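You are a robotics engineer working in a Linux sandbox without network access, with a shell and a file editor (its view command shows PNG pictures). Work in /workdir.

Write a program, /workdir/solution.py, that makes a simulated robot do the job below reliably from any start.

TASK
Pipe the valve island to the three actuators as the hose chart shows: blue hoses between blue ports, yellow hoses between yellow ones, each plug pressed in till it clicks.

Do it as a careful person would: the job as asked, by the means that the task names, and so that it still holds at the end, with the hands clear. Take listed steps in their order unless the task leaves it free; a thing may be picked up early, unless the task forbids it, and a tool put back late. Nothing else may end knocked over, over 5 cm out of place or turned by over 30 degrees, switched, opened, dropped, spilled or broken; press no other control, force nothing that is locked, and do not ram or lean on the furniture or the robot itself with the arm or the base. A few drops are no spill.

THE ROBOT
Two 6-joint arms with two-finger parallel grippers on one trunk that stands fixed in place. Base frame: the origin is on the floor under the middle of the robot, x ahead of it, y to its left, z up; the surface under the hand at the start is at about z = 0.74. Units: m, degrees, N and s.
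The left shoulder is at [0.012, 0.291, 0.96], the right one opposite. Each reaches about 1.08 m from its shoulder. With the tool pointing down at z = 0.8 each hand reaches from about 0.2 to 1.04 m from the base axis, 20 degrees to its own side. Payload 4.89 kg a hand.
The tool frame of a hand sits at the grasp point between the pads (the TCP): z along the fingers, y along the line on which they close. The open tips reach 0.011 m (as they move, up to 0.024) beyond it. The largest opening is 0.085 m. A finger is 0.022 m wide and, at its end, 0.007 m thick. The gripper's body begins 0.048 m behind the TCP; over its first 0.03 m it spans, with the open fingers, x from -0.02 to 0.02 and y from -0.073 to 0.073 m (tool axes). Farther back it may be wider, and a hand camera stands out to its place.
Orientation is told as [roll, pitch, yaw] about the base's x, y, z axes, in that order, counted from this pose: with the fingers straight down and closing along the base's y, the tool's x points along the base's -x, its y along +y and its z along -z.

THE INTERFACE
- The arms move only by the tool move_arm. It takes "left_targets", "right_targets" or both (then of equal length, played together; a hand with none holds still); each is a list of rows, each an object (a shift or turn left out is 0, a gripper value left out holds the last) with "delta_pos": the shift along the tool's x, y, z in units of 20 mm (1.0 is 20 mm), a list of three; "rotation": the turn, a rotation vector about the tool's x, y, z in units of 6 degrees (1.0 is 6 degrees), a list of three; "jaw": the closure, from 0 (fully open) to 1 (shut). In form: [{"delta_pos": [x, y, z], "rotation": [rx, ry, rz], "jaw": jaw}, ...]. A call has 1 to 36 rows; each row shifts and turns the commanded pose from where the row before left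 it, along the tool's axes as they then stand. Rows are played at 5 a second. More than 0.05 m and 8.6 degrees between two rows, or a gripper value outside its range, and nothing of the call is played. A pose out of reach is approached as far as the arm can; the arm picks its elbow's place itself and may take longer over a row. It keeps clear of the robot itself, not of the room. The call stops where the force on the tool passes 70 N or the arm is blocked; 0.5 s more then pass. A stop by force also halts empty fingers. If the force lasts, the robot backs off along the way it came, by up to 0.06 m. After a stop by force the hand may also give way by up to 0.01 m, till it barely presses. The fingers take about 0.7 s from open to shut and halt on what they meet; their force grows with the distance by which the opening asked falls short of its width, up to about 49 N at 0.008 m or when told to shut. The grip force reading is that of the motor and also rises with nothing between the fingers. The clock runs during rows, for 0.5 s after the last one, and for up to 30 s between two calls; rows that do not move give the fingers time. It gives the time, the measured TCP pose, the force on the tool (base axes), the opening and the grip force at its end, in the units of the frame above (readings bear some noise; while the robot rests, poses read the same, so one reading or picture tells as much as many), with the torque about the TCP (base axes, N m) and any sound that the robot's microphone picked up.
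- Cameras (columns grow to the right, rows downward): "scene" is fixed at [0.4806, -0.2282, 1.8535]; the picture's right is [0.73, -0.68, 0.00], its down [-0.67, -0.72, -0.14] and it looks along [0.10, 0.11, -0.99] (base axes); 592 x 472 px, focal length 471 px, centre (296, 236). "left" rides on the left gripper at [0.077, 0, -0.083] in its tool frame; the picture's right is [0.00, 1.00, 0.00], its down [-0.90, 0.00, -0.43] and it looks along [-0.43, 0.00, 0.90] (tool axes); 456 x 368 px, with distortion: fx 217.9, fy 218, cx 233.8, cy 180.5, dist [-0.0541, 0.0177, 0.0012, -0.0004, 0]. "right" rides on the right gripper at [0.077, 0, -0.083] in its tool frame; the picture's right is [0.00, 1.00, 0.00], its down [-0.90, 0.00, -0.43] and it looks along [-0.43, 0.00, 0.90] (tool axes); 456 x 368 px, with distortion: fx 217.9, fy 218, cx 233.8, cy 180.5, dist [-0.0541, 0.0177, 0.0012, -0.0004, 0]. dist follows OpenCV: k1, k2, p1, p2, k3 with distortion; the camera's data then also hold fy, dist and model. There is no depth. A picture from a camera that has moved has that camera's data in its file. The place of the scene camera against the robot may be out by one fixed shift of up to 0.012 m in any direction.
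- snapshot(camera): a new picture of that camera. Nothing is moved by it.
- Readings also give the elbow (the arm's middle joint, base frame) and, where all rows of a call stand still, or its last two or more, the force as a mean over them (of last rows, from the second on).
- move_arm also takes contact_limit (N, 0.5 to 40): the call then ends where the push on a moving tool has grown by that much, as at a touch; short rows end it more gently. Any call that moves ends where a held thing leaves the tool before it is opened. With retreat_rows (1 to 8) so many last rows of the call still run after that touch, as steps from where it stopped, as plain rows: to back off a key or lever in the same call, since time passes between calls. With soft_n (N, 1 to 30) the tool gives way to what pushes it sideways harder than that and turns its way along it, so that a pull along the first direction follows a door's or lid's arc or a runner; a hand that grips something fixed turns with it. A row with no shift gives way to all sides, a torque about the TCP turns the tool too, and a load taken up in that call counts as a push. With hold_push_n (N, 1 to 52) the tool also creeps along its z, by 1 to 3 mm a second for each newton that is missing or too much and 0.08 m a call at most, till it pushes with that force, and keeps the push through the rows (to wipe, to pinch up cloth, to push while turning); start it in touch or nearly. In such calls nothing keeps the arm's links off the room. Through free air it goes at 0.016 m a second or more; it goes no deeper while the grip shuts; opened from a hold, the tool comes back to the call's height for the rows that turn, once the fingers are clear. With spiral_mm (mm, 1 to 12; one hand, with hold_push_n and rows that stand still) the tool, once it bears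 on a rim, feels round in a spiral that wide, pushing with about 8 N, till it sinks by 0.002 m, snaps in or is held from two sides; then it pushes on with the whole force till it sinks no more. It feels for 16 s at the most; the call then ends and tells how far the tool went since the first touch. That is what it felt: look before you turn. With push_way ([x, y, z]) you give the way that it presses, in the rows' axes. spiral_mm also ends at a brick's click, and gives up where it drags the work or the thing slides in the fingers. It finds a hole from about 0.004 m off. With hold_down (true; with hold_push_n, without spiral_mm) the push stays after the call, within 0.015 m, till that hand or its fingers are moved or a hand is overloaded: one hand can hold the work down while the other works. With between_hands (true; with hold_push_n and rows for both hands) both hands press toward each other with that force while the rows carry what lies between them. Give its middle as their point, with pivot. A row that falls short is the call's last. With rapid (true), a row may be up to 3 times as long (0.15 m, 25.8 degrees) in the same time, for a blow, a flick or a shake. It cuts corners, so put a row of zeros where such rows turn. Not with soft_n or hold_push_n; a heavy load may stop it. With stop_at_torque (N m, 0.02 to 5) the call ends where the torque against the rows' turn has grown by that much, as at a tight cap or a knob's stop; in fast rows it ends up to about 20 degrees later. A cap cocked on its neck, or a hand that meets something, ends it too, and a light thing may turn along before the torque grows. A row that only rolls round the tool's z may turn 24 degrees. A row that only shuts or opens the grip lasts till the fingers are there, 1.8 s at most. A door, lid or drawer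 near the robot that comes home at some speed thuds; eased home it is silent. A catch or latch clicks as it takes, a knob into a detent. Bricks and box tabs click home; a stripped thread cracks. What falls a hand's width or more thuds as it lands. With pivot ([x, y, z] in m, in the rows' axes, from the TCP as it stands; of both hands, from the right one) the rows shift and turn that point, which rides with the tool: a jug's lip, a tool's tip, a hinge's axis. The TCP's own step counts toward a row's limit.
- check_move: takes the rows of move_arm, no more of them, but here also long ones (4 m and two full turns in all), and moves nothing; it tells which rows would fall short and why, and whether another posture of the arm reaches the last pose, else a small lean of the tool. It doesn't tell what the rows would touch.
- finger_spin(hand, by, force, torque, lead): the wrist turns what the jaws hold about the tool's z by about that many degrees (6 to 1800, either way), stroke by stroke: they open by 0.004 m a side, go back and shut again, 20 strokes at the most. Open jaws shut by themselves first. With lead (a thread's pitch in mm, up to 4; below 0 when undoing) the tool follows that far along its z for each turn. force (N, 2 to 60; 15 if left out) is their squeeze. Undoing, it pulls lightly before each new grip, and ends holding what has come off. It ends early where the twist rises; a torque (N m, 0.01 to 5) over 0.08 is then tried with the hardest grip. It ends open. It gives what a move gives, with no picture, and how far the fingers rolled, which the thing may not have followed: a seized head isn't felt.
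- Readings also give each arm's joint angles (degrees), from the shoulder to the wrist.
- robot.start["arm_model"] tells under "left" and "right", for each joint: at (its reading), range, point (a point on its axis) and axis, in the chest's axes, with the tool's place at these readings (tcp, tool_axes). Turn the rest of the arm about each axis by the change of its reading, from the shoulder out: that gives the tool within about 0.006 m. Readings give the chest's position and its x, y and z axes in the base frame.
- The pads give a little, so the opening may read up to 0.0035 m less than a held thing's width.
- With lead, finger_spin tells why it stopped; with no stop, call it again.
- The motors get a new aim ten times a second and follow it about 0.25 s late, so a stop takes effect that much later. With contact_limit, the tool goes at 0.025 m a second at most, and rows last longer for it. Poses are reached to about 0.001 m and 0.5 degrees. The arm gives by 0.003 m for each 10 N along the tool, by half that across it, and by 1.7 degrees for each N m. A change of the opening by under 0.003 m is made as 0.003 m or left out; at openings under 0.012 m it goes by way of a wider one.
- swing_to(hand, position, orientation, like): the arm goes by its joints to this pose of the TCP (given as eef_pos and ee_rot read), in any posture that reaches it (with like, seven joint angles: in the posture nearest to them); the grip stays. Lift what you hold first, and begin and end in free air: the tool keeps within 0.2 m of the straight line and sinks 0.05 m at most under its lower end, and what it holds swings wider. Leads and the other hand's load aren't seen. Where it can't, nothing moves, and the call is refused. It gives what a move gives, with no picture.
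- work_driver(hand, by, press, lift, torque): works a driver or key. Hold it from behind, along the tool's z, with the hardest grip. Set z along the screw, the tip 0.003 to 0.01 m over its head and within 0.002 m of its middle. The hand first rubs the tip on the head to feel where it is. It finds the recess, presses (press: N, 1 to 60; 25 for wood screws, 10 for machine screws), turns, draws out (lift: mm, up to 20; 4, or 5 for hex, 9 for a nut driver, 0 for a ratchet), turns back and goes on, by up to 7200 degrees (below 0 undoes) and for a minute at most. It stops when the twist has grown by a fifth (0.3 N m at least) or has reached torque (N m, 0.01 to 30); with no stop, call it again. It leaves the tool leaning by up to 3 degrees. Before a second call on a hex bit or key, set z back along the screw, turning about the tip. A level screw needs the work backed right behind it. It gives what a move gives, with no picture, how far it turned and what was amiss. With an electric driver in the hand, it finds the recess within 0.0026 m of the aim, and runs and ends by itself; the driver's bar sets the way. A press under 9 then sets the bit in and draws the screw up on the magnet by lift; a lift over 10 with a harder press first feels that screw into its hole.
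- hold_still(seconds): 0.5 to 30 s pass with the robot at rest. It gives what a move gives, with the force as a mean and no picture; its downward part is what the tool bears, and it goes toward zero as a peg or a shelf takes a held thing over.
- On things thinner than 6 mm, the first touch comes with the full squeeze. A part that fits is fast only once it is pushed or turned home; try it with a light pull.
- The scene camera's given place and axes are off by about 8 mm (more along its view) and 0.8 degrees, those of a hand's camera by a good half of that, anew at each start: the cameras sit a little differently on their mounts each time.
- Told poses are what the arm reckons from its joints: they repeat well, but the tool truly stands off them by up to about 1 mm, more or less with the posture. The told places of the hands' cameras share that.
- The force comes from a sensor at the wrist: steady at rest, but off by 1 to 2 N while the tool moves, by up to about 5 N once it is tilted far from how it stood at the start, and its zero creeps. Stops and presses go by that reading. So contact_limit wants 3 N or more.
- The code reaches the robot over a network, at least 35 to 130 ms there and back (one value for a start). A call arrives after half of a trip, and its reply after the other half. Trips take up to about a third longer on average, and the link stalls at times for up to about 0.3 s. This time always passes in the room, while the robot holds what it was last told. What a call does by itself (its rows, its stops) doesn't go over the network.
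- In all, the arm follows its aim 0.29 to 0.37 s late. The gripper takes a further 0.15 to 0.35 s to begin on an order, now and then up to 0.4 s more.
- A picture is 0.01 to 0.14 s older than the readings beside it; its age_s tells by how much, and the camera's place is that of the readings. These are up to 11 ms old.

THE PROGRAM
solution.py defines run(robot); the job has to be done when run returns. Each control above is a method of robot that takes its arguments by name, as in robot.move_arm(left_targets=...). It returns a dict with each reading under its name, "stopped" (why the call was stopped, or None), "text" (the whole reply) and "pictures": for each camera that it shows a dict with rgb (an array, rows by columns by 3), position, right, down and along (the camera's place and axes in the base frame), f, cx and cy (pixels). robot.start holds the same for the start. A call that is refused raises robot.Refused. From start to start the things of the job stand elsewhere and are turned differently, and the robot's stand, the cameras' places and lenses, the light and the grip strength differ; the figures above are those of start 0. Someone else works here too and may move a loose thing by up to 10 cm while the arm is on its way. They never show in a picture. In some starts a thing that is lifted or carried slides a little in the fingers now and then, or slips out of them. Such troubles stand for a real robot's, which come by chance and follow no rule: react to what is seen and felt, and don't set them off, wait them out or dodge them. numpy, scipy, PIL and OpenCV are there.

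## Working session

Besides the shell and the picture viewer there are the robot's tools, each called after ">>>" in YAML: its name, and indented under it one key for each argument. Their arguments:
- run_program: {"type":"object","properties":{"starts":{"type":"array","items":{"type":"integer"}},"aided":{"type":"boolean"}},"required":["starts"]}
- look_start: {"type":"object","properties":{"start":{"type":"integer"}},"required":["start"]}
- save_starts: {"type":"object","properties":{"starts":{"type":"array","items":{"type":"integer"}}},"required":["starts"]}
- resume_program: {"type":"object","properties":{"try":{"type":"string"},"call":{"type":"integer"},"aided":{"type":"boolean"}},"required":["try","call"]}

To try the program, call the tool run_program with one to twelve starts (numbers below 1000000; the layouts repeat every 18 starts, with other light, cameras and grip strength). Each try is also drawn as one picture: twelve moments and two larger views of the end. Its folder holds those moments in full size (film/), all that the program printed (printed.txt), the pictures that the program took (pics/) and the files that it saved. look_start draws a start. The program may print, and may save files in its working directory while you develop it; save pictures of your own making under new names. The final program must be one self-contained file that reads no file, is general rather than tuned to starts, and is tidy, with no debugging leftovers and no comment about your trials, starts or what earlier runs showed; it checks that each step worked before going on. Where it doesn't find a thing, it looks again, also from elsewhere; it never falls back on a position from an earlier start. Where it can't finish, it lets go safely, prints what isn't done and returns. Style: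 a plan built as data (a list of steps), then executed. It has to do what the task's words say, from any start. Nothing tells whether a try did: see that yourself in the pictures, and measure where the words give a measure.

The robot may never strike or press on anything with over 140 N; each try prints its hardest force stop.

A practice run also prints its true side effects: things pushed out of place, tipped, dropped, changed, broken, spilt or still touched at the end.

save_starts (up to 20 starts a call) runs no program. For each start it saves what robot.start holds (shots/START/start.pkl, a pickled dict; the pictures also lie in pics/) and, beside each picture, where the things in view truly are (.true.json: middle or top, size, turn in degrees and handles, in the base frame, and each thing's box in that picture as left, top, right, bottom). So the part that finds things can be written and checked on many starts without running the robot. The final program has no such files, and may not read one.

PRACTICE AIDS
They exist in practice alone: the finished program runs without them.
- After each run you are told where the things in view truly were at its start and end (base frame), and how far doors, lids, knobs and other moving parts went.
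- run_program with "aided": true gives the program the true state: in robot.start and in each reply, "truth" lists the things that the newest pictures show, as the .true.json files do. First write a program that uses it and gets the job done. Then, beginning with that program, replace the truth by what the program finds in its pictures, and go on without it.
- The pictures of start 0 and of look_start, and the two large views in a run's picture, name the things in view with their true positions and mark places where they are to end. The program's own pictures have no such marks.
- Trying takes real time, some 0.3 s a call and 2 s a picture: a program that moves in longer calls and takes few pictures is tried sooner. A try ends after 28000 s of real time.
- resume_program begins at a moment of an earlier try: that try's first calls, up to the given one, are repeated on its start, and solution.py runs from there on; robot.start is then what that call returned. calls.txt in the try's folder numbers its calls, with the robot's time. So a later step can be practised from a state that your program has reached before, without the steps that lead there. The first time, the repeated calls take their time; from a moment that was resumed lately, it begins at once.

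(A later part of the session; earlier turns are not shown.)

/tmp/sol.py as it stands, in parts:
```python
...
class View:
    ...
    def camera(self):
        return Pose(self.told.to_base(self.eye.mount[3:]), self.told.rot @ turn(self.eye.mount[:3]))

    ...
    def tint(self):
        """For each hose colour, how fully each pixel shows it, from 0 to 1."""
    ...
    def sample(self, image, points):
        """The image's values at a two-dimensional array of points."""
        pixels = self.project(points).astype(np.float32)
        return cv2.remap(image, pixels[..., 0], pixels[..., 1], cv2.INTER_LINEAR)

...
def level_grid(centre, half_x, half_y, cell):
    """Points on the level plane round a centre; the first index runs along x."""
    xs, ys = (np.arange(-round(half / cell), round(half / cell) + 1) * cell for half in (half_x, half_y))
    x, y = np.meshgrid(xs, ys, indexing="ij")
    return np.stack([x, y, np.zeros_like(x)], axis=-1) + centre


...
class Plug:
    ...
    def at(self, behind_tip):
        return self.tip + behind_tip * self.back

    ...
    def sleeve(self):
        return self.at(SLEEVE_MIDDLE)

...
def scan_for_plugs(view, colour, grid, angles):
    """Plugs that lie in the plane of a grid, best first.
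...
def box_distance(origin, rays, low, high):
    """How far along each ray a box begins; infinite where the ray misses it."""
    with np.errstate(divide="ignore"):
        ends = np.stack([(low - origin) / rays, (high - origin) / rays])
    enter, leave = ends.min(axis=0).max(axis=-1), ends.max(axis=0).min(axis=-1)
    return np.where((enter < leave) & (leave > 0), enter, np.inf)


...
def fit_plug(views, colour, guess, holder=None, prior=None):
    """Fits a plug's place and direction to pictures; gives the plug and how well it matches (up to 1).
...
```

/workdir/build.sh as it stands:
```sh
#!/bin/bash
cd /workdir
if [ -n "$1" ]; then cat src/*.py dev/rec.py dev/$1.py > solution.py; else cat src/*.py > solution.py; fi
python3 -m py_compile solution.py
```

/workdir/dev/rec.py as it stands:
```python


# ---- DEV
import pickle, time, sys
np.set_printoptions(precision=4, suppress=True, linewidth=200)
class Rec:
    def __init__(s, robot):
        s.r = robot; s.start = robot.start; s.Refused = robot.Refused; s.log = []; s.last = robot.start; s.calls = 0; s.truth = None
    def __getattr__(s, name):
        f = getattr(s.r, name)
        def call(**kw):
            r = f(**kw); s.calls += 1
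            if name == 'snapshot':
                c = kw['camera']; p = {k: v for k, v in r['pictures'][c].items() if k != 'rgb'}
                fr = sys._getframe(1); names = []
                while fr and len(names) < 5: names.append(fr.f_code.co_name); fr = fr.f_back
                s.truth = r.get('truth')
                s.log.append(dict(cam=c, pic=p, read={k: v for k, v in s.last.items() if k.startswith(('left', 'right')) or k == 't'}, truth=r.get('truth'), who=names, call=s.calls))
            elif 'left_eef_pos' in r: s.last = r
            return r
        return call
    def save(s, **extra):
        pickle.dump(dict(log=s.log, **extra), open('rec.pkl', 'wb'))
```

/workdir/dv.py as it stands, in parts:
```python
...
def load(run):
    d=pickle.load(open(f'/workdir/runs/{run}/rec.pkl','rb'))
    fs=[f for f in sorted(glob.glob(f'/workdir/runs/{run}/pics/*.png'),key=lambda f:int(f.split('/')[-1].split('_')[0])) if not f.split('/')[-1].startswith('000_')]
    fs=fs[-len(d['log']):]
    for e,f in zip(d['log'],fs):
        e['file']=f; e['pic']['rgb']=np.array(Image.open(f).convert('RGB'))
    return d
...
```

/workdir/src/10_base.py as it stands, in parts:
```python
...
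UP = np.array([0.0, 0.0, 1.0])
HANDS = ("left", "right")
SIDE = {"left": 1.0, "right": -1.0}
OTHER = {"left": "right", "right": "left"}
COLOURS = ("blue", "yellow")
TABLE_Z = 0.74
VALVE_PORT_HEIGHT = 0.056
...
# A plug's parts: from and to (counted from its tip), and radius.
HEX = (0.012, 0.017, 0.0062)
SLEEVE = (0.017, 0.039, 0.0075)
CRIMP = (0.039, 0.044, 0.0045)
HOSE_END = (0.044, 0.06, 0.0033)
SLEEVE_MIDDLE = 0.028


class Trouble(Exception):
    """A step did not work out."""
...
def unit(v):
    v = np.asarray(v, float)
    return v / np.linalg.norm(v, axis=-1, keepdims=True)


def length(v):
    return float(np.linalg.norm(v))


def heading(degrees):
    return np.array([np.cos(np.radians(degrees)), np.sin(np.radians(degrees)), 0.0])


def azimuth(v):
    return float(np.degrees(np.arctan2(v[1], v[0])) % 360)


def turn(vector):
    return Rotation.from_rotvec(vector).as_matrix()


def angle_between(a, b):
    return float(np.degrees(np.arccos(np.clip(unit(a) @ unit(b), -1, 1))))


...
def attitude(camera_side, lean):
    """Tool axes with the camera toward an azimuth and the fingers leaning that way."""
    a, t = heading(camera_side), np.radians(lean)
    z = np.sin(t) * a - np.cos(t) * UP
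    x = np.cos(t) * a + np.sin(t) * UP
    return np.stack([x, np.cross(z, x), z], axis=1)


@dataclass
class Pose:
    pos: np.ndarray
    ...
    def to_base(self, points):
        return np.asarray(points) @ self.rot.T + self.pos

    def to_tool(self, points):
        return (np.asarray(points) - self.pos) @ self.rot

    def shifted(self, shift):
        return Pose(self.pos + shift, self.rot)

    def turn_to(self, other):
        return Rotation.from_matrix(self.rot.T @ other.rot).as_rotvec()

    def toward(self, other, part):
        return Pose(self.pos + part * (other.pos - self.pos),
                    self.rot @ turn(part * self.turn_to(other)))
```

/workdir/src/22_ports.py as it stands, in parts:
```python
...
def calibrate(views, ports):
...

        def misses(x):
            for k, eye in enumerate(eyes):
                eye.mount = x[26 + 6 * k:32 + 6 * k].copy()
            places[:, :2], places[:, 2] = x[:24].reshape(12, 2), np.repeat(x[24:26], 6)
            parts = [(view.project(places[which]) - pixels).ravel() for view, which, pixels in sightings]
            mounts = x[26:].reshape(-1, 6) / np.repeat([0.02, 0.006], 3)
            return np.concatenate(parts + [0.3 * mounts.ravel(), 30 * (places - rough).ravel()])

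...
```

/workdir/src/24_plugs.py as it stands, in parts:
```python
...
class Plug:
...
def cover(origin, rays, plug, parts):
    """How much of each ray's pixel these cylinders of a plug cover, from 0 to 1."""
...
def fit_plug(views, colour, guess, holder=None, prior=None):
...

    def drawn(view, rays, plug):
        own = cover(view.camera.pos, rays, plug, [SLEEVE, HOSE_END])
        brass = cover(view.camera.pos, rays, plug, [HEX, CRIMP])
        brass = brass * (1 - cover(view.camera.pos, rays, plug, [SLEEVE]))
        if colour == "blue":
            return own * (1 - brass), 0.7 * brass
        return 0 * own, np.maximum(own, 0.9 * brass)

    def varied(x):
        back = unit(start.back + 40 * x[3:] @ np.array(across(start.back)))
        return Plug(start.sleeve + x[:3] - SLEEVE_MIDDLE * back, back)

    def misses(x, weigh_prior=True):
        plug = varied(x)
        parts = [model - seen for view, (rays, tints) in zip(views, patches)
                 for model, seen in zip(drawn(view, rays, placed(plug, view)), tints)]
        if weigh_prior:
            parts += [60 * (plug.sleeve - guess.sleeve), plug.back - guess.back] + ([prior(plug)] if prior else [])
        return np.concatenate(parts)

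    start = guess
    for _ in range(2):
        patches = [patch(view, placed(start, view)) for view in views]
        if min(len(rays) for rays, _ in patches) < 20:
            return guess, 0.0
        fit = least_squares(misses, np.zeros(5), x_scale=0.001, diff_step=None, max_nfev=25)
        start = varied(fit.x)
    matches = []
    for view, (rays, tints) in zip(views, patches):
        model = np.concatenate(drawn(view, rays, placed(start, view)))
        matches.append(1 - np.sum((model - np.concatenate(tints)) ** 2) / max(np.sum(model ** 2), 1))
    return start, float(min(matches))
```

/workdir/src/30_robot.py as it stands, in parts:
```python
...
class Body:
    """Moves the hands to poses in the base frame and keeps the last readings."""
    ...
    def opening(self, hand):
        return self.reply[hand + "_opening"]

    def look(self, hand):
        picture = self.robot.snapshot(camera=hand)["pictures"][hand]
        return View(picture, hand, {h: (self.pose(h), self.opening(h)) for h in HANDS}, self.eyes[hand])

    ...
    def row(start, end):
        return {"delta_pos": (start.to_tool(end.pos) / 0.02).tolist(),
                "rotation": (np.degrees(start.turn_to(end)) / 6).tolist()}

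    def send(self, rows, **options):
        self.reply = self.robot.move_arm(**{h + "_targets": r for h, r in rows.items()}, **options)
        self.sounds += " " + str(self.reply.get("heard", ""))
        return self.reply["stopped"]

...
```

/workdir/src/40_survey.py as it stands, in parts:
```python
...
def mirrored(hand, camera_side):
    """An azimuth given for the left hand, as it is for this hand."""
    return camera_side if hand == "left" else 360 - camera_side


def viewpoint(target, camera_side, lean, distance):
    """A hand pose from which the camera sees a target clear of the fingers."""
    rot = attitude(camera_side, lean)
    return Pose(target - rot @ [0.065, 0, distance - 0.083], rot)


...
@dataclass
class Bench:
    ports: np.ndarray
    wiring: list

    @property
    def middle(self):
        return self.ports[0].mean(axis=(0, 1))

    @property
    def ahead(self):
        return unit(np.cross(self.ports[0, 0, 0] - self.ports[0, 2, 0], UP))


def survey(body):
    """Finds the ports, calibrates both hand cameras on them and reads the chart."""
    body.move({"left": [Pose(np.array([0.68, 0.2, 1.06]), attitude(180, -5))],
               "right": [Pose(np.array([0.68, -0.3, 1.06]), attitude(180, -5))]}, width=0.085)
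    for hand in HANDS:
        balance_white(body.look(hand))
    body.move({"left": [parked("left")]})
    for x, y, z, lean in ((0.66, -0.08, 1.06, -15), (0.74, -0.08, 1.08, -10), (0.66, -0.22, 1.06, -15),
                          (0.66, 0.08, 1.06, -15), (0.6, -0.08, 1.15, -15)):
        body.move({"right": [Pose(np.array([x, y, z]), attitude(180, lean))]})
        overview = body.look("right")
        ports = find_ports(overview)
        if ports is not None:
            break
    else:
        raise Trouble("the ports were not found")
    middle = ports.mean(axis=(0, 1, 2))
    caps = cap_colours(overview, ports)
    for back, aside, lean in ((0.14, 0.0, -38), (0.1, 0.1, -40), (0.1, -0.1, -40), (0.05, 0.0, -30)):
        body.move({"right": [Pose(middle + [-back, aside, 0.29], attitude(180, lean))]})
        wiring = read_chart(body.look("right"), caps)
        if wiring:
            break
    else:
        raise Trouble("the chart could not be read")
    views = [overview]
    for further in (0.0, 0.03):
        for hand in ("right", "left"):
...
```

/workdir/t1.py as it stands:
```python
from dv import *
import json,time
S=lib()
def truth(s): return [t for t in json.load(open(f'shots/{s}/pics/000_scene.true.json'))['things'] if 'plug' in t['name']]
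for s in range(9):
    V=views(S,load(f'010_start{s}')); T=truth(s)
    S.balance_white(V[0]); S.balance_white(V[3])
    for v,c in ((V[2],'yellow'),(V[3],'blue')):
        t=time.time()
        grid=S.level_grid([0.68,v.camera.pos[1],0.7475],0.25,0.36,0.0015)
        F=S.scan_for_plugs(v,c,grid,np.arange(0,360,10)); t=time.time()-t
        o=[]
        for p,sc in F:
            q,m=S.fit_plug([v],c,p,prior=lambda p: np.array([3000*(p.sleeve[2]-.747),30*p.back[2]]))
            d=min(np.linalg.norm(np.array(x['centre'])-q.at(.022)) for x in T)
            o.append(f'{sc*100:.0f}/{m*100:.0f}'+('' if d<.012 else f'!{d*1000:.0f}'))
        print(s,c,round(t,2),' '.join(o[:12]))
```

View /workdir/v/a.png

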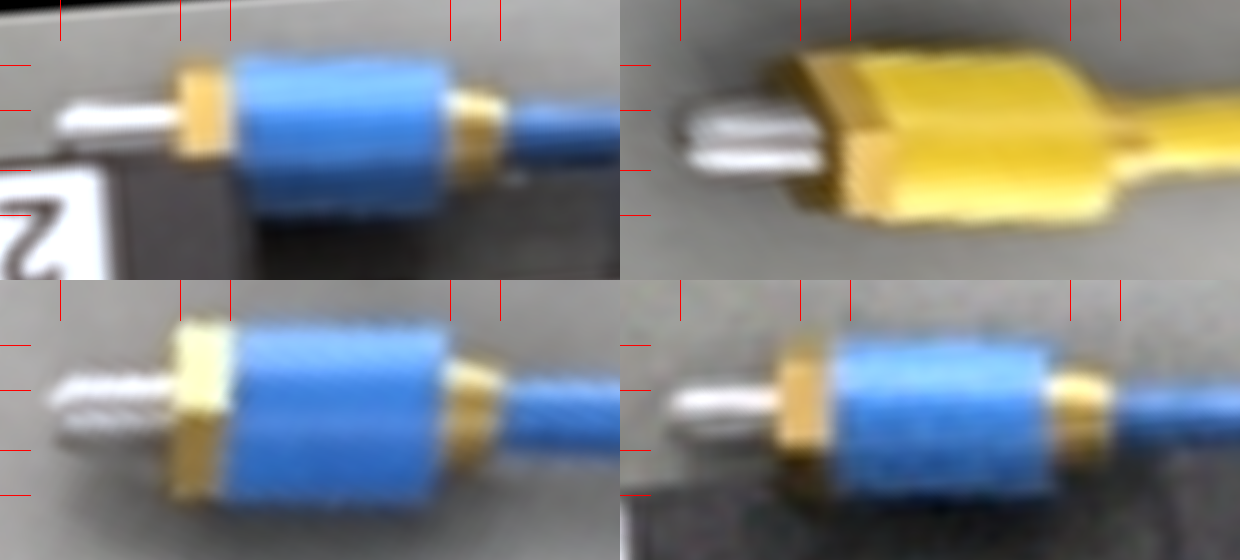

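```bash
cd /workdir && python3 - <<'EOF'
s=open('src/10_base.py').read()
s=s.replace("HEX = (0.012, 0.017, 0.0062)","HEX = (0.012, 0.017, 0.0074)").replace("CRIMP = (0.039, 0.044, 0.0045)","CRIMP = (0.039, 0.0445, 0.0046)").replace("HOSE_END = (0.044, 0.06, 0.0033)","HOSE_END = (0.0445, 0.06, 0.0033)").replace("SLEEVE = (0.017, 0.039, 0.0075)","SLEEVE = (0.017, 0.039, 0.0077)")
open('src/10_base.py','w').write(s)
s=open('src/24_plugs.py').read()
a=s.index('    def drawn(view'); b=s.index('    def varied')
s=s[:a]+'''    def drawn(view, rays, plug):
        parts = [(HEX, "yellow", 0.8), (SLEEVE, colour, 1.0), (CRIMP, "yellow", 0.8), (HOSE_END, colour, 1.0)]
        if (view.camera.pos - plug.sleeve) @ plug.back < 0:
            parts.reverse()
        tints = {c: np.zeros(len(rays)) for c in COLOURS}
        for part, shade, strength in parts:
            covered = cover(view.camera.pos, rays, plug, [part])
            for c in COLOURS:
                tints[c] += covered * ((c == shade) * strength - tints[c])
        return [tints[c] for c in COLOURS]

'''+s[b:]
s=s.replace("fit = least_squares(misses, np.zeros(5), x_scale=0.001, diff_step=None, max_nfev=25)","fit = least_squares(misses, np.zeros(5), x_scale=0.001, max_nfev=25)")
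s=s.replace("""    def misses(x, weigh_prior=True):""","""    def misses(x):""")
s=s.replace("""        if weigh_prior:
            parts += [60""","""        parts += [60""")
open('src/24_plugs.py','w').write(s)
EOF
python3 t1.py | grep blue; cat > t3.py <<'EOF'
import json,numpy as np
for s in range(18):
    T=json.load(open(f'shots/{s}/pics/000_scene.true.json'))['things']
    print(s,' '.join(f"{t['name'][0]}({t['centre'][0]*1000:.0f},{t['centre'][1]*1000:.0f},{t['yaw']:.0f})" for t in T if 'plug' in t['name'] and abs(t['centre'][1]+.1)>.25))
EOF
python3 t3.py
```

```text
0 blue 0.15 76/94 71/95 70/94
1 blue 0.15 81/86 78/91 76/92 73/87 68/86 61/92
2 blue 0.15 80/90 78/91 74/84 74/86 72/93 71/86
3 blue 0.13 81/93 75/93 74/92 71/88
4 blue 0.19 85/87!18 83/93 77/93 75/89!13 74/91 73/85!15 43/69!85
5 blue 0.18 78/93 68/94 66/93 44/64!56 41/36!117
6 blue 0.21 77/87 76/87 75/92 73/92 69/91 65/86 40/40!163
7 blue 0.22 84/95 75/91 74/86 73/91 68/8!113 67/30!18 64/36!26 60/16!12 56/5!84 51/49!35
8 blue 0.21 78/92 77/27!124 76/88 72/87 71/89 71/88 71/91 69/39!87 67/42!34 41/28!13
0 b(517,281,0) b(557,277,1) b(665,251,-4) y(505,-583,180) y(562,-611,-179)
1 b(510,364,3) b(561,302,2) b(689,328,7) y(535,-501,-178) y(576,-522,180)
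2 b(511,368,4) b(561,299,1) b(573,360,7) y(510,-541,179) y(575,-522,-177)
3 b(566,297,2) b(621,251,0) b(735,253,165) y(573,-537,180) y(613,-494,172)
4 b(517,360,2) b(596,437,8) b(725,327,1) y(721,-369,-158) y(661,-481,-163)
5 b(510,238,0) b(605,283,0) b(652,222,-2) y(512,-636,179) y(662,-669,-175)
6 b(571,366,1) b(623,368,0) b(688,360,0) y(555,-477,180) y(611,-486,178)
7 b(534,300,-1) b(668,290,-15) b(701,372,-14) y(681,-535,22) y(573,-511,172)
8 b(535,392,0) b(668,462,-15) b(600,412,-5) y(535,-458,180) y(576,-422,180)
9 b(621,400,1) b(673,442,0) b(759,417,-5) y(620,-428,178) y(672,-376,180)
10 b(522,323,-1) b(581,294,-4) b(629,296,-4) y(506,-538,179) y(559,-524,177)
11 b(513,365,2) b(573,347,0) b(582,408,8) y(511,-515,178) y(564,-501,180)
12 b(532,269,-1) b(579,266,0) b(651,267,-3) y(592,-686,-169) y(644,-552,-173)
13 b(581,275,-2) b(738,299,-18) b(664,355,-174) y(558,-558,176) y(621,-507,-180)
14 b(539,353,-2) b(576,322,0) b(719,300,1) y(513,-546,178) y(573,-458,-173)
15 b(733,427,-2) b(698,348,19) b(869,425,2) y(679,-505,-178) y(816,-390,-174)
16 b(535,300,-1) b(635,385,-6) b(665,298,11) y(538,-532,-176) y(648,-449,-170)
17 b(611,290,1) b(632,351,5) b(722,370,0) y(637,-556,-176) y(663,-438,170)
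```

```bash
cd /workdir && for r in 006 007 009; do echo == $r; cut -c1-170 runs/${r}_start0/printed.txt | head -42; done; cat e5.py | head -50
```

```text
== 006
 t 24.7 [0.6754, -0.2564, 0.8423] [-0.3, -39.7, 45.1] F [-0.9, 0.1, 0.2] o 0.0158 48.8 {}
 t 25.6 [0.6754, -0.2563, 0.8379] [0.4, -40.1, 44.7] F [-0.8, 0.3, 0.2] o 0.0158 49.0 {}
 t 26.5 [0.6752, -0.2559, 0.8392] [-0.3, -39.7, 45.2] F [-0.6, 0.6, 0.2] o 0.0158 48.9 {}
 t 27.9 [0.6754, -0.2558, 0.838] [-0.2, -39.8, 45.1] F [-0.5, 0.4, 0.2] o 0.0158 49.0 {}
 t 29.2 [0.6753, -0.2559, 0.8361] [-0.2, -39.8, 45.1] F [-0.7, 0.2, 0.2] o 0.0158 48.4 {}
 t 30.5 [0.6751, -0.2552, 0.835] [-0.1, -39.9, 45.1] F [-1.6, 1.9, 1.3] o 0.0158 48.4 {}
 t 31.8 [0.675, -0.2557, 0.8343] [-0.2, -40.2, 45.2] F [0.3, 3.3, 3.5] o 0.0158 48.8 {}
 t 33.1 [0.6749, -0.2557, 0.8339] [-0.2, -40.3, 45.2] F [0.3, 3.4, 4.9] o 0.0158 49.0 {}
 t 34.4 [0.6747, -0.2557, 0.8335] [-0.2, -40.4, 45.3] F [-0.2, 3.6, 6.6] o 0.0158 49.1 {}
 t 35.7 [0.6746, -0.2558, 0.833] [-0.2, -40.5, 45.3] F [-0.1, 3.7, 9.3] o 0.0158 48.4 {}
 t 37.0 [0.6746, -0.2559, 0.8324] [-0.3, -40.7, 45.3] F [-0.3, 4.4, 11.5] o 0.0158 48.5 {}
 t 38.3 [0.6747, -0.2557, 0.8304] [-0.3, -40.7, 45.3] F [-0.2, 4.5, 11.1] o 0.0158 49.0 {}
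 t 39.6 [0.6749, -0.2558, 0.83] [0.0, -40.6, 45.3] F [-3.9, 3.8, 14.1] o 0.0158 48.9 {}
 t 40.9 [0.6746, -0.2558, 0.8299] [-0.3, -40.9, 45.4] F [-1.2, 4.4, 16.3] o 0.0158 48.7 {}
 t 42.2 [0.6745, -0.2561, 0.8299] [-0.1, -41.0, 45.4] F [-2.9, 5.9, 18.4] o 0.0158 48.5 {}
 t 43.6 [0.6744, -0.256, 0.8295] [-0.4, -41.0, 45.5] F [-3.9, 3.0, 22.5] o 0.0158 48.3 {}
 t 44.9 [0.6744, -0.2561, 0.8294] [-0.2, -41.2, 45.5] F [-3.9, 6.2, 25.3] o 0.0158 48.8 {}
 t 46.2 [0.6744, -0.2563, 0.8293] [-0.2, -41.4, 45.6] F [-4.0, 6.1, 27.5] o 0.0158 48.4 {}
 t 47.5 [0.6744, -0.2563, 0.8292] [-0.3, -41.5, 45.7] F [-4.6, 6.4, 32.0] o 0.0158 48.9 {}
 t 48.8 [0.6743, -0.2563, 0.8291] [-0.6, -41.7, 45.8] F [-2.9, 5.2, 33.9] o 0.0158 48.8 {}
 t 50.1 [0.6745, -0.2565, 0.8289] [-0.5, -41.9, 45.8] F [-4.8, 6.5, 38.3] o 0.0158 48.8 {}
 t 51.4 [0.6744, -0.2565, 0.8288] [-0.7, -42.1, 45.9] F [-4.2, 5.5, 39.8] o 0.0158 48.9 {}
 t 52.7 [0.6745, -0.2562, 0.827] [-0.8, -42.1, 46.0] F [-4.1, 5.1, 39.8] o 0.0158 48.2 {}
 t 54.0 [0.6745, -0.2562, 0.8269] [-0.8, -42.2, 46.0] F [-4.2, 5.4, 42.2] o 0.0158 48.5 {}
   truth {'name': 'yellow hose plug', 'centre': [0.688, -0.242, 0.81], 'size': [0.014, 0.016, 0.044], 'yaw': 165.0, 'tilt': 1, 'foot_top_z': [0.788, 0.832]}
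 t 55.4 [0.6745, -0.2562, 0.8269] [-0.7, -42.0, 45.9] F [-3.2, 4.8, 35.7] o 0.0158 49.2 {}
 t 56.7 [0.6746, -0.2561, 0.827] [-0.6, -41.7, 45.8] F [-2.2, 4.7, 29.4] o 0.0158 48.7 {}
 t 58.0 [0.6747, -0.256, 0.8271] [-0.5, -41.4, 45.6] F [-1.3, 4.6, 23.2] o 0.0158 48.7 {}
 t 59.3 [0.6747, -0.256, 0.8271] [-0.4, -41.1, 45.5] F [-0.9, 4.6, 18.9] o 0.0158 48.4 {}
 t 60.6 [0.6748, -0.2559, 0.8272] [-0.3, -40.8, 45.4] F [0.0, 4.4, 12.4] o 0.0158 48.6 {}
 t 61.9 [0.6749, -0.2558, 0.8274] [-0.3, -40.4, 45.3] F [1.1, 4.0, 5.9] o 0.0158 49.1 {}
 t 63.1 [0.6749, -0.2557, 0.8275] [-0.2, -40.1, 45.1] F [2.2, 3.2, -0.8] o 0.0158 48.6 {}
 t 64.5 [0.6748, -0.2556, 0.8277] [-0.1, -39.8, 45.0] F [4.9, 4.8, -8.0] o 0.0158 48.9 {}
 t 65.8 [0.6746, -0.2557, 0.8315] [-0.1, -39.7, 45.1] F [1.1, 2.4, -7.0] o 0.0158 48.4 {}
 t 67.1 [0.6743, -0.2569, 0.8377] [-0.2, -39.8, 45.1] F [-0.6, 0.2, -0.4] o 0.0158 48.9 {}
 t 68.4 [0.6745, -0.2567, 0.8408] [-0.2, -39.8, 45.1] F [-0.6, 0.2, -0.3] o 0.0158 48.4 {}
   truth {'name': 'yellow hose plug', 'centre': [0.688, -0.243, 0.823], 'size': [0.014, 0.016, 0.044], 'yaw': 165.0, 'tilt': 1, 'foot_top_z': [0.801, 0.845]}
== 007
 t 24.7 [0.6742, -0.2548, 0.8423] [-0.3, -39.7, 45.1] F [-0.8, 0.0, 0.4] o 0.0158 48.8 {}
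 t 25.6 [0.6749, -0.2561, 0.8386] [0.4, -40.1, 44.7] F [-0.9, 0.4, 0.4] o 0.0158 49.0 {}
 t 26.5 [0.6749, -0.2542, 0.8386] [-0.3, -39.7, 45.2] F [-0.7, 0.6, 0.4] o 0.0158 48.9 {}
 t 28.1 [0.6749, -0.254, 0.8366] [-0.2, -39.8, 45.1] F [-1.0, 0.4, 0.1] o 0.0158 49.0 {}
 t 29.6 [0.6748, -0.2542, 0.8357] [-0.2, -39.8, 45.1] F [-1.0, 0.5, 0.2] o 0.0158 48.4 {}
 t 31.1 [0.6751, -0.2547, 0.8346] [-0.3, -39.9, 45.2] F [0.2, -1.2, 2.4] o 0.0158 48.4 {}
 t 32.6 [0.6748, -0.2547, 0.8341] [-0.5, -40.0, 45.3] F [1.5, -1.5, 4.4] o 0.0158 48.6 {}
 t 34.1 [0.6748, -0.255, 0.8336] [-0.3, -40.1, 45.2] F [0.0, -0.1, 6.6] o 0.0158 49.0 {}
 t 35.6 [0.6748, -0.2551, 0.8331] [-0.3, -40.2, 45.3] F [-0.6, 0.4, 9.0] o 0.0158 49.0 {}
 t 37.1 [0.6748, -0.2552, 0.8326] [-0.3, -40.4, 45.3] F [-1.0, 0.7, 11.3] o 0.0158 48.8 {}
 t 38.6 [0.6749, -0.2551, 0.8302] [-0.3, -40.3, 45.3] F [-0.4, 0.9, 10.7] o 0.0158 48.3 {}
 t 40.1 [0.6749, -0.2552, 0.8302] [-0.3, -40.5, 45.3] F [-1.1, 0.9, 12.8] o 0.0158 48.4 {}
 t 41.6 [0.6749, -0.2552, 0.8299] [-0.4, -40.5, 45.3] F [-3.7, -0.8, 17.1] o 0.0158 48.6 {}
 t 43.1 [0.6745, -0.2554, 0.8295] [-0.4, -40.7, 45.4] F [-2.2, 0.7, 18.7] o 0.0158 48.9 {}
 t 44.6 [0.6743, -0.2554, 0.8293] [-0.7, -40.9, 45.5] F [-0.4, -0.5, 21.7] o 0.0158 49.0 {}
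 t 46.1 [0.6744, -0.2555, 0.8288] [-0.5, -41.0, 45.5] F [-2.0, 0.9, 23.2] o 0.0158 49.4 {}
 t 47.6 [0.6742, -0.2555, 0.8287] [-0.8, -41.2, 45.6] F [-0.9, -0.3, 25.9] o 0.0158 48.7 {}
 t 49.1 [0.6742, -0.2554, 0.8277] [-0.8, -41.3, 45.7] F [-1.1, -0.3, 28.5] o 0.0158 48.9 {}
 t 50.6 [0.6742, -0.2555, 0.8277] [-0.9, -41.5, 45.7] F [-2.0, -0.4, 32.1] o 0.0158 49.2 {}
 t 52.1 [0.6741, -0.2555, 0.8276] [-0.9, -41.6, 45.8] F [-2.1, -0.1, 33.9] o 0.0158 48.6 {}
 t 53.6 [0.6741, -0.2556, 0.8275] [-0.9, -41.7, 45.8] F [-2.4, -0.2, 35.9] o 0.0158 49.1 {}
 t 55.2 [0.6741, -0.2556, 0.8272] [-1.0, -41.9, 45.9] F [-2.8, -0.1, 40.1] o 0.0158 48.6 {}
 t 56.7 [0.6743, -0.2559, 0.8271] [-1.1, -42.2, 46.0] F [-0.8, 2.2, 42.4] o 0.0158 49.8 {}
 t 58.2 [0.6743, -0.2556, 0.8225] [-0.8, -41.9, 45.8] F [-1.5, 0.4, 36.8] o 0.0158 49.0 {'heard': 'snap'}
 t 59.6 [0.6743, -0.2556, 0.8225] [-0.9, -41.9, 45.8] F [2.0, 0.5, 38.5] o 0.0158 49.0 {}
 t 61.2 [0.6743, -0.2556, 0.8224] [-1.0, -42.1, 45.9] F [-3.2, 0.0, 43.4] o 0.0158 49.2 {}
 t 62.7 [0.6743, -0.2556, 0.8223] [-1.1, -42.4, 46.0] F [-1.3, 2.6, 45.3] o 0.0158 49.0 {}
 t 64.2 [0.6742, -0.2556, 0.822] [-1.3, -42.5, 46.1] F [0.2, 0.9, 47.1] o 0.0158 48.4 {}
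 t 65.7 [0.6744, -0.2556, 0.8191] [-1.2, -42.4, 46.0] F [-1.4, -1.1, 45.9] o 0.0158 48.6 {}
   truth {'name': 'yellow hose plug', 'centre': [0.688, -0.242, 0.806], 'size': [0.014, 0.016, 0.044], 'yaw': 166.0, 'tilt': 0, 'foot_top_z': [0.784, 0.828]}
== 009
 t 24.7 [0.6743, -0.2553, 0.8424] [-0.3, -39.7, 45.1] F [-0.7, 0.2, 0.4] o 0.0158 48.8 {}
 t 25.6 [0.6756, -0.2555, 0.8384] [0.4, -40.1, 44.7] F [-0.7, 0.6, 0.0] o 0.0158 49.0 {}
push t 28.5 [0.6747, -0.2561, 0.8289] [0.0, -40.8, 45.2] F [0.2, 1.7, 1.7] o 0.0158 48.9 {'stopped in row 11 (right hand)': "the force on the tool changed by as much as w
open t 29.8 [0.6748, -0.256, 0.8291] [0.0, -39.8, 45.2] F [-0.4, 0.2, 0.7] o 0.0224 0.2 {}
 t 30.9 [0.6824, -0.2477, 0.8563] [0.1, -40.3, 44.6] F [-0.9, 0.8, -0.2] o 0.0224 0.0 {}
narrow t 32.4 [0.6824, -0.2476, 0.8564] [0.0, -40.3, 44.6] F [-0.7, 0.5, 0.1] o 0.0076 48.9 {}
   truth {'name': 'yellow hose plug', 'centre': [0.688, -0.242, 0.811], 'size': [0.014, 0.016, 0.044], 'yaw': 165.0, 'tilt': 0, 'foot_top_z': [0.789, 0.833]}
 t 33.8 [0.6822, -0.2477, 0.8564] [0.0, -40.5, 44.7] F [-1.8, 0.7, 6.4] o 0.0076 49.1 {}
 t 35.1 [0.6825, -0.2475, 0.8564] [-0.1, -40.5, 44.8] F [-3.6, -0.5, 13.0] o 0.0076 48.7 {}
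 t 36.4 [0.6827, -0.2478, 0.8563] [0.1, -40.8, 44.8] F [-3.0, 1.0, 19.5] o 0.0076 48.7 {}
 t 37.7 [0.6827, -0.248, 0.8558] [0.0, -41.0, 44.9] F [-3.5, 0.9, 25.0] o 0.0076 48.8 {}
 t 39.0 [0.6831, -0.2478, 0.8559] [-0.1, -41.0, 45.0] F [-5.7, 0.0, 30.7] o 0.0076 48.7 {}
 t 40.3 [0.6826, -0.2479, 0.8512] [-0.2, -41.0, 45.0] F [-6.1, -0.6, 27.7] o 0.0076 48.8 {'heard': 'snap'}
   truth {'name': 'yellow hose plug', 'centre': [0.688, -0.242, 0.806], 'size': [0.014, 0.016, 0.044], 'yaw': 164.0, 'tilt': 1, 'foot_top_z': [0.784, 0.828]}
 t 41.7 [0.6826, -0.2481, 0.8511] [-0.2, -41.1, 45.1] F [-7.1, -0.8, 33.6] o 0.0076 48.5 {}
 t 43.0 [0.6825, -0.2481, 0.8511] [-0.3, -41.3, 45.2] F [-7.8, -0.2, 40.1] o 0.0076 48.4 {}
 t 44.3 [0.6823, -0.2481, 0.851] [-0.5, -41.5, 45.4] F [-8.5, -0.2, 47.1] o 0.0076 48.2 {}
 t 45.6 [0.6822, -0.2482, 0.851] [-0.7, -41.8, 45.6] F [-9.6, 0.0, 53.4] o 0.0076 48.2 {}
 t 46.9 [0.682, -0.2479, 0.8507] [-0.8, -42.1, 45.7] F [-10.3, -0.2, 59.9] o 0.0076 48.6 {}
   truth {'name': 'yellow hose plug', 'centre': [0.688, -0.242, 0.806], 'size': [0.014, 0.016, 0.044], 'yaw': 164.0, 'tilt': 0, 'foot_top_z': [0.784, 0.828]}
 t 49.2 [0.6826, -0.2479, 0.8512] [0.2, -40.4, 44.8] F [-3.8, -1.0, 9.2] o 0.0076 48.6 {}
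 t 50.5 [0.6828, -0.2478, 0.8513] [0.4, -40.1, 44.6] F [-3.2, -1.5, 2.5] o 0.0076 48.5 {}
 t 51.9 [0.6828, -0.2477, 0.8513] [0.5, -40.0, 44.5] F [-1.9, -0.6, -0.6] o 0.0076 48.9 {}
 t 53.1 [0.6836, -0.2472, 0.8535] [0.4, -39.9, 44.5] F [-1.9, -0.9, -3.8] o 0.005 49.1 {}
 t 54.5 [0.6841, -0.2467, 0.8551] [0.5, -39.8, 44.5] F [-2.9, -1.0, -10.3] o 0.005 48.9 {}
 t 55.8 [0.6837, -0.247, 0.8564] [0.5, -39.7, 44.5] F [-2.9, -0.8, -15.7] o 0.005 49.3 {}
 t 57.0 [0.6838, -0.2469, 0.8578] [0.5, -39.6, 44.4] F [-2.9, -0.7, -21.4] o 0.005 48.6 {}
 t 58.4 [0.6841, -0.2468, 0.8592] [0.6, -39.4, 44.4] F [-2.8, -0.9, -32.1] o 0.005 49.2 {}
 t 60.5 [0.683, -0.2473, 0.8707] [0.4, -40.2, 44.5] F [-0.9, 0.4, 0.1] o 0.0076 48.6 {'heard': 'pop'}
   truth {'name': 'yellow hose plug', 'centre': [0.687, -0.242, 0.825], 'size': [0.014, 0.016, 0.044], 'yaw': 165.0, 'tilt': 1, 'foot_top_z': [0.803, 0.847]}
def run(robot):
    x=X(robot); h='right'
    R=tool(-135,-40)
    tipt=R.T@np.array([0.0185*0.7071,0.0185*0.7071,-0.0405])
    port=np.array([0.6879,-0.2423,0.796])
    dn=R.T@np.array([0,0,-1.])
    p=port-R@tipt+[0,0,0.002]
    x.go(h,p+[0,0,0.004],R); r=x.go(h,p,R)
    x.call(h,[{'delta_pos':list(dn*0.002/0.02)}]*12,contact_limit=20,tag='push')
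    x.call(h,[{'jaw':0.74}],tag='open')
    corner=np.array([0.011,0,0.0245])
    top=port+[0,0,0.039-0.007]
    x.go(h,top+[0,0,0.003]-R@corner,R)
    x.call(h,[{'jaw':1.0}],tag='narrow')
    x.near(x.snap(h),x.pose(h)[0])
    for i in range(14):
        r=x.call(h,[{'delta_pos':list(dn*0.003/0.02)},{},{}])
        if 'heard' in r: x.near(x.snap(h),x.pose(h)[0])
        if r[h+'_wrist_force'][2]>55: break
    x.near(x.snap(h),x.pose(h)[0])
    x.call(h,[{'delta_pos':list(-dn*0.003/0.02)}]*8)
    for i in range(8):
        r=x.call(h,[{'delta_pos':list(-dn*0.003/0.02)},{},{}])
    x.near(x.snap(h),x.pose(h)[0])
```

```bash
cd /workdir && python3 - <<'EOF'
s=open('src/30_robot.py').read()
a=s.index('    def send(')
s=s[:a]+'''    def reaches(self, hand, pose):
        reply = self.robot.check_move(**{hand + "_targets": [self.row(self.aim[hand], pose)]})
        return not any("fall short" in name for name in reply)

    def send(self, rows, **options):
        self.reply = self.robot.move_arm(**{h + "_targets": r for h, r in rows.items()}, **options)
        self.sounds += " " + str(self.reply.get("heard", ""))
        return self.reply["stopped"]

    def wait(self, seconds):
        self.reply = self.robot.hold_still(seconds=seconds)

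    def set_jaws(self, hand, width):
        self.send({hand: [{"jaw": jaw_for(width)}]})

    def move(self, paths, step=0.04, rest=1, width=None, **options):
        """Leads hands through lists of poses; tells why the move stopped, if it did."""
        tracks = {hand: [self.aim[hand]] for hand in paths}
        for goals in zip(*paths.values()):
            legs = [(tracks[hand][-1], goal) for hand, goal in zip(paths, goals)]
            count = int(np.ceil(max(max(length(b.pos - a.pos) / step, np.degrees(length(a.turn_to(b))) / 8, 1)
                                    for a, b in legs)))
            for hand, (a, b) in zip(paths, legs):
                tracks[hand] += [a.toward(b, (i + 1) / count) for i in range(count)]
        rows = {}
        for hand, track in tracks.items():
            track += [track[-1]] * rest
            rows[hand] = [self.row(a, b) for a, b in zip(track, track[1:])]
            if width and hand in width:
                rows[hand][0]["jaw"] = jaw_for(width[hand])
        stopped = None
        for first in range(0, len(track) - 1, self.MOST_ROWS):
            stopped = self.send({h: r[first:first + self.MOST_ROWS] for h, r in rows.items()}, **options)
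            if stopped:
                break
        for hand, track in tracks.items():
            self.aim[hand] = self.pose(hand) if stopped else track[-1]
        return stopped

    def go(self, paths, **options):
        """A move through free air, which has to arrive."""
        for _ in range(2):
            stopped = self.move(paths, **options)
            if stopped:
                raise Trouble(f"a move was stopped: {stopped}")
            astray = [hand for hand in paths if length(self.pose(hand).pos - self.aim[hand].pos) > 0.004
                      or length(self.pose(hand).turn_to(self.aim[hand])) > 0.05]
            if not astray:
                return
            paths = {hand: paths[hand][-1:] for hand in astray}
            self.aim.update({hand: self.pose(hand) for hand in astray})
        raise Trouble(f"the {astray[0]} hand did not reach its goal")


def jaw_for(width):
    return float(np.clip(1 - width / 0.085, 0, 1))
'''
open('src/30_robot.py','w').write(s)
s=open('src/40_survey.py').read()
s=s.replace("body.move(","body.go(").replace("attitude(180, -5))]}, width=0.085)","attitude(180, -5))]},\n            width=dict.fromkeys(HANDS, 0.085))")
a=s.index('@dataclass\nclass Bench'); b=s.index('def survey')
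s=s[:a]+'''class Bench:
    """The fixed things: ports, wiring, and the room that they and the fitted hoses take up."""

    def __init__(self, ports, wiring):
        self.ports, self.wiring = ports, wiring
        left = unit(ports[0, 0, 0] - ports[0, 2, 0])
        self.frame = Pose(ports[0].mean(axis=(0, 1)), np.stack([np.cross(left, UP), left, UP], axis=1))
        self.boxes = [(np.array([-0.046, -0.138, -0.06]), np.array([0.03, 0.138, 0.0]))]
        for middle in self.frame.to_tool(ports[1].mean(axis=1)):
            self.boxes.append((middle - [0.036, 0.072, 0.09], middle + [0.045, 0.072, 0.0]))
        self.arches = np.zeros((0, 3))

    def place(self, ahead, left, z):
        return np.append(self.frame.to_base([ahead, left, 0])[:2], z)

    def add_hose(self, start, end):
        span = length(end - start)
        angles = np.linspace(0, np.pi, 30)[:, None]
        rise = 0.03 + np.sqrt(max(HOSE_LENGTH ** 2 - span ** 2, 0)) * 0.47
        arch = start + (end - start) * (1 - np.cos(angles)) / 2 + rise * np.sin(angles) ** 0.7 * UP
        self.arches = np.concatenate([self.arches, np.nan_to_num(arch)])

    def clearance(self, points):
        """How far points lie from the island, the actuators, the chart's room and the fitted hoses."""
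        local = self.frame.to_tool(points)
        gaps = [np.linalg.norm(np.maximum(np.maximum(low - local, local - high), 0), axis=-1)
                for low, high in self.boxes]
        before_chart = (local - [0.12, 0, -VALVE_PORT_HEIGHT]) @ [-0.77, 0, 0.64]
        gaps.append(np.maximum(before_chart, np.abs(local[:, 1]) - 0.33))
        if len(self.arches):
            gaps.append(np.linalg.norm(points[:, None] - self.arches, axis=-1).min(axis=1) - 0.01)
        return np.min(gaps, axis=0)

    def hides(self, eye, point):
        """Whether the island or an actuator stands between an eye and a point."""
        origin, ray = self.frame.to_tool(eye), unit(point - eye) @ self.frame.rot
        return any(box_distance(origin, ray, low, high) < length(point - eye) for low, high in self.boxes)


'''+s[b:]
open('src/40_survey.py','w').write(s)
s=open('src/10_base.py').read()
s=s.replace("SLEEVE_MIDDLE = 0.028\n","SLEEVE_MIDDLE = 0.028\nHOSE_LENGTH = 0.336\nSEATED_DEPTH = 0.012\n")
open('src/10_base.py','w').write(s)
EOF
cat > src/50_fetch.py <<'EOF'


# -------------------------------------------- getting both ends into the hands

GRIP_LEAN = 50
SAFE_Z = 1.06
FRONT_LINE = -0.105
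GRIP_OPENING = 0.032
# Balls (centre in the tool frame, radius) that enclose a hand, its camera and the wrist.
HAND_BALLS = np.array([(0, y, z, r) for y, z, r in ((0.018, 0.012, 0.013), (0.024, -0.02, 0.016), (0.04, -0.06, 0.022),
                                                    (0, -0.1, 0.045), (0, -0.16, 0.045), (0, -0.25, 0.07))
                       for y in {y, -y}] + [(0.08, 0, -0.09, 0.03)])


def grip_at(lean, depth):
    """A plug in the tool frame, taken at this lean with its axis so deep inside the pads' corner."""
    t = np.radians(lean)
    back, inward = -np.array([np.cos(t), 0, np.sin(t)]), np.array([np.sin(t), 0, -np.cos(t)])
    return Plug(np.array([-0.011, 0, 0.0245]) + depth * inward - np.interp(lean, (20, 50), (0.035, 0.03)) * back, back)


def holding(grip, plug, camera_side):
    """The hand pose that brings a gripped plug to a place, with the camera toward an azimuth."""
    rot = attitude(camera_side, 0)
    here, there = grip.back, plug.back @ rot
    rot = rot @ turn([0, np.arctan2(there[0], there[2]) - np.arctan2(here[0], here[2]), 0])
    rot = turn(np.cross(rot @ grip.back, plug.back)) @ rot
    return Pose(plug.tip - rot @ grip.tip, rot)


def ready(bench, hand):
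    return Pose(bench.place(FRONT_LINE - 0.02, 0.36 * SIDE[hand], SAFE_Z), attitude(mirrored(hand, 130), -25))


def travel(body, goals, width=None):
    """Takes empty hands to poses, over the top of everything."""
    paths = {}
    for hand, goal in goals.items():
        start = body.aim[hand]
        paths[hand] = [pose.shifted(max(SAFE_Z - pose.pos[2], 0) * UP) for pose in (start, goal)] + [goal]
    body.go(paths, step=0.048, width=width and dict.fromkeys(goals, width))


def holds(body, hand):
    return 0.011 < body.opening(hand) < 0.0185


def lying(plug):
    return np.array([3000 * (plug.sleeve[2] - TABLE_Z - 0.007), 30 * plug.back[2]])


def loose_plugs(view, bench, colour, middle, half_x, half_y):
    """The plugs of a colour that lie on the bench round a place."""
    grid = level_grid([middle[0], middle[1], TABLE_Z + 0.0075], half_x, half_y, 0.0015)
    plugs = []
    for guess, _ in scan_for_plugs(view, colour, grid, np.arange(0, 360, 10))[:14]:
        if not bench.hides(view.camera.pos, guess.sleeve):
            plug, match = fit_plug([view], colour, guess, prior=lying)
            if match > 0.78 and all(length(plug.sleeve - other.sleeve) > 0.01 for other in plugs):
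                plugs.append(plug)
    return plugs


def room_beside(view, plug):
    """How far from a lying plug's axis the bench is free of hoses, on its more crowded side."""
    aside = np.cross(plug.back, UP)
    offsets = np.arange(0.011, 0.031, 0.001)
    lengthwise = plug.at(np.arange(0.018, 0.043, 0.002)[:, None]) - 0.003 * UP
    hoses = view.tint["blue"] + view.tint["yellow"]
    taken = np.max([view.sample(hoses, lengthwise[None] + sign * offsets[:, None, None] * aside).max(axis=1)
                    for sign in (-1, 1)], axis=0) > 0.6
    taken[:2] = False
    return offsets[taken.argmax()] if taken.any() else offsets[-1]


def pick_options(view, bench, plugs):
    """Ways to take one of these plugs, cheapest first, as (cost, hand, lean, plug)."""
    options = []
    for plug, lean, hand in itertools.product(plugs, (GRIP_LEAN, 20), HANDS):
        side = azimuth(-plug.back)
        pose = holding(grip_at(lean, 0.007), plug, side)
        clearance = min((bench.clearance(pose.shifted(lift * UP).to_base(HAND_BALLS[:, :3])) - HAND_BALLS[:, 3]).min()
                        for lift in (0, 0.07))
        place = bench.frame.to_tool(plug.sleeve)
        awry = abs((mirrored(hand, side) - 110 + 180) % 360 - 180)
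        if clearance > -0.004 and abs(side - 180) < 150:
            cost = (300 * max(0.025 - room_beside(view, plug), 0) + 100 * max(0.012 - clearance, 0)
                    + 1.5 * (lean != GRIP_LEAN) + max(awry - 40, 0) / 40
                    + 4 * max(0.25 - SIDE[hand] * place[1], 0) - 2 * place[0])
            options.append((cost, hand, lean, plug))
    return sorted(options, key=lambda option: option[0])


def choose_plug(body, bench, colour, shunned):
    """Looks over the bench and chooses a loose plug, the hand to take it and its lean."""
    first = "left" if colour == "blue" else "right"
    options = []
    for hand, ahead, left, z in ((first, -0.01, 0.36, 1.03), (OTHER[first], -0.01, 0.36, 1.03),
                                 (first, -0.06, 0.05, SAFE_Z), (first, 0.1, 0.45, SAFE_Z),
                                 (OTHER[first], 0.1, 0.45, SAFE_Z)):
        station = Pose(bench.place(ahead, left * SIDE[hand], z), attitude(180, 10))
        travel(body, {hand: station, OTHER[hand]: ready(bench, OTHER[hand])}, GRIP_OPENING)
        view = body.look(hand)
        plugs = loose_plugs(view, bench, colour, station.pos, 0.24, 0.36)
        options += [(cost + 2 * sum(length(plug.sleeve - place) < 0.015 for place in shunned), taker, lean, plug)
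                    for cost, taker, lean, plug in pick_options(view, bench, plugs)]
        options.sort(key=lambda option: option[0])
        if options and options[0][0] < 3:
            break
    for _, hand, lean, plug in options:
        if body.reaches(hand, holding(grip_at(lean, 0.007), plug, azimuth(-plug.back))):
            return hand, lean, plug
    raise Trouble(f"no {colour} plug lies within reach")


def pick(body, bench, colour, shunned):
    """Takes a plug off the bench; gives the hand and the plug's place in it."""
    hand, lean, plug = choose_plug(body, bench, colour, shunned)
    grip = grip_at(lean, 0.007)

    def above(height):
        return holding(grip, plug, azimuth(-plug.back)).shifted(height * UP)

    travel(body, {hand: above(0.07), OTHER[hand]: ready(bench, OTHER[hand])}, GRIP_OPENING)
    for height in (0.02, None):
        view = body.look(hand)
        near = [found for found in loose_plugs(view, bench, colour, plug.sleeve, 0.05, 0.05)
                if length(found.sleeve - plug.sleeve) < 0.015 and angle_between(found.back, plug.back) < 25]
        if not near:
            body.go({hand: [above(0.07)]})
            raise Trouble("the plug is no longer where it lay")
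        plug = Plug(near[0].tip, unit(near[0].back * [1, 1, 0]))
        if height:
            width = float(np.clip(2 * (room_beside(view, plug) - 0.009), 0.023, GRIP_OPENING))
            body.go({hand: [above(height)]}, width={hand: width})
    shunned.append(plug.sleeve)
    body.move({hand: [above(0.009), above(-0.003)]}, step=0.005, contact_limit=5)
    height = body.pose(hand).pos[2] - above(0).pos[2]
    if height < 0.004:
        body.move({hand: [above(max(height, -0.001) + 0.0013)]}, rest=0)
        body.set_jaws(hand, 0)
        body.go({hand: [above(0.05)]}, step=0.015)
        if holds(body, hand):
            return hand, grip
    body.set_jaws(hand, GRIP_OPENING)
    body.go({hand: [above(0.07)]})
    raise Trouble("the plug was not caught")


def hang(body, bench, hand, grip):
    """Holds one end high over the front of the bench; gives where the other should hang."""
    side = mirrored(hand, 90)
    outward = heading(side)
    back = np.cos(np.radians(20)) * UP - np.sin(np.radians(20)) * outward
    now = bench.frame.to_tool(body.aim[hand].to_base(grip.tip))
    tips = [bench.place(FRONT_LINE, 0.0, 1.025)]
    if body.aim[hand].pos[2] < 0.9 and abs(now[1]) > 0.2:
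        beside = now[1] + 0.03 * SIDE[hand]
        tips = [bench.place(now[0], beside, 1.045), bench.place(FRONT_LINE, beside, 1.045)] + tips
    path = [holding(grip, Plug(tip, back), side) for tip in tips]
    body.go({hand: path}, step=0.025)
    if not holds(body, hand):
        raise Trouble("the hose slipped from the fingers")
    return Plug(tips[-1] - 0.145 * outward - 0.21 * UP, UP)


def hanging(plug):
    return 3 * plug.back[:2]


def find_hanging(views, colour, expected):
    """The plug that hangs near an expected place, by two or more pictures."""
    sights = []
    for view in views[-2:]:
        aside = unit(np.cross(expected.sleeve - view.camera.pos, UP))
        flat = level_grid(np.zeros(3), 0.09, 0.09, 0.001)
        grid = expected.sleeve + flat[..., :1] * UP + flat[..., 1:2] * aside
        found = scan_for_plugs(view, colour, grid, np.arange(-32, 33, 8))[:5]
        sights.append([unit(plug.sleeve - view.camera.pos) for plug, _ in found])
    eyes = [view.camera.pos for view in views[-2:]]
    best, plug = 0.55, None
    for rays in itertools.product(*sights):
        far = np.linalg.lstsq(np.stack([rays[0], -rays[1]], axis=1), eyes[1] - eyes[0], rcond=None)[0]
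        points = [eye + distance * ray for eye, distance, ray in zip(eyes, far, rays)]
        middle = np.mean(points, axis=0)
        if length(points[0] - points[1]) < 0.012 and length(middle - expected.sleeve) < 0.09:
            fitted, match = fit_plug(views, colour, Plug(middle - SLEEVE_MIDDLE * UP, UP), prior=hanging)
            if match > best:
                best, plug = match, fitted
    return plug


def take_hanging(body, bench, hand, colour, expected):
    """Takes the plug that hangs from the other hand; gives its place in the fingers."""
    grip, side = grip_at(GRIP_LEAN, 0.011), mirrored(hand, 100)

    def station(camera_side, distance):
        return viewpoint(expected.sleeve, mirrored(hand, camera_side), -52, distance)

    travel(body, {hand: station(150, 0.23)}, 0.04)
    for sides in ((150, 100), (130, 85), (160, 115)):
        views = []
        for camera_side in sides:
            body.go({hand: [station(camera_side, 0.23)]})
            views.append(body.look(hand))
        plug = find_hanging(views, colour, expected)
        if plug:
            break
    else:
        raise Trouble("the hanging plug was not found")
    expected = plug
    views = []
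    for camera_side in (150, 100):
        body.go({hand: [station(camera_side, 0.17)]}, rest=2)
        views.append(body.look(hand))
    plug = find_hanging(views, colour, expected) or expected
    goal = holding(grip, plug, side)
    body.go({hand: [goal.shifted(0.03 * heading(side) + 0.01 * UP), goal]}, step=0.015)
    body.look(hand)
    body.set_jaws(hand, 0)
    if not holds(body, hand):
        body.set_jaws(hand, 0.04)
        body.go({hand: [goal.shifted(0.06 * heading(side))]})
        raise Trouble("the hanging plug was not caught")
    return grip


def between_pads(plug):
    return np.array([6000 * plug.sleeve[1], 60 * plug.back[1]])


def measure_grips(body, bench, colour, grips):
    """Shows each hand's plug to the other hand's camera; gives how they sit in the fingers."""
    paths = {}
    for hand in HANDS:
        side = mirrored(hand, 135)
        paths[hand] = [holding(grips[hand], Plug(bench.place(FRONT_LINE, left * SIDE[hand], 0.88), UP), side)
                       for left in (0.085, 0.05)]
    body.go(paths, step=0.025, rest=2)
    views = [body.look(hand) for hand in HANDS]
    return {hand: fit_plug(views, colour, grips[hand], hand, between_pads) for hand in HANDS}
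EOF
cat > dev/fetch1.py <<'EOF'
def truthplug(robot,p):
    T=[t for t in (robot.truth or []) if 'plug' in t['name']]
    if not T: return None
    t=min(T,key=lambda t:length(np.array(t['centre'])-p.at(.022)))
    return ((p.at(.022)-t['centre'])*1000).round(1), t['tilt'], round(angle_between(p.back,UP),1), t['yaw']
def run(robot):
    robot=Rec(robot); b=Body(robot)
    try:
        bench=survey(b); print(bench.wiring, b.reply['t'],robot.calls)
        colour='yellow'
        hand,grip=pick(b,bench,colour,[]); print(hand,b.opening(hand),b.reply['t'],robot.calls)
        exp=hang(b,bench,hand,grip); print('exp',exp.tip,b.reply['t'],robot.calls)
        g2=take_hanging(b,bench,OTHER[hand],colour,exp); print(b.opening(OTHER[hand]),b.reply['t'],robot.calls)
        grips={hand:grip,OTHER[hand]:g2}
        m=measure_grips(b,bench,colour,grips)
        for h in HANDS:
            p,match=m[h]; print(h,(p.tip-grips[h].tip)*1000,angle_between(p.back,grips[h].back),match,truthplug(robot,p.to_base(b.pose(h))))
    except Trouble as e: print('trouble',e)
    finally: robot.save(eyes={h:(e.mount,e.gains) for h,e in b.eyes.items()})
EOF
./build.sh fetch1
```

```text
(no output)
```

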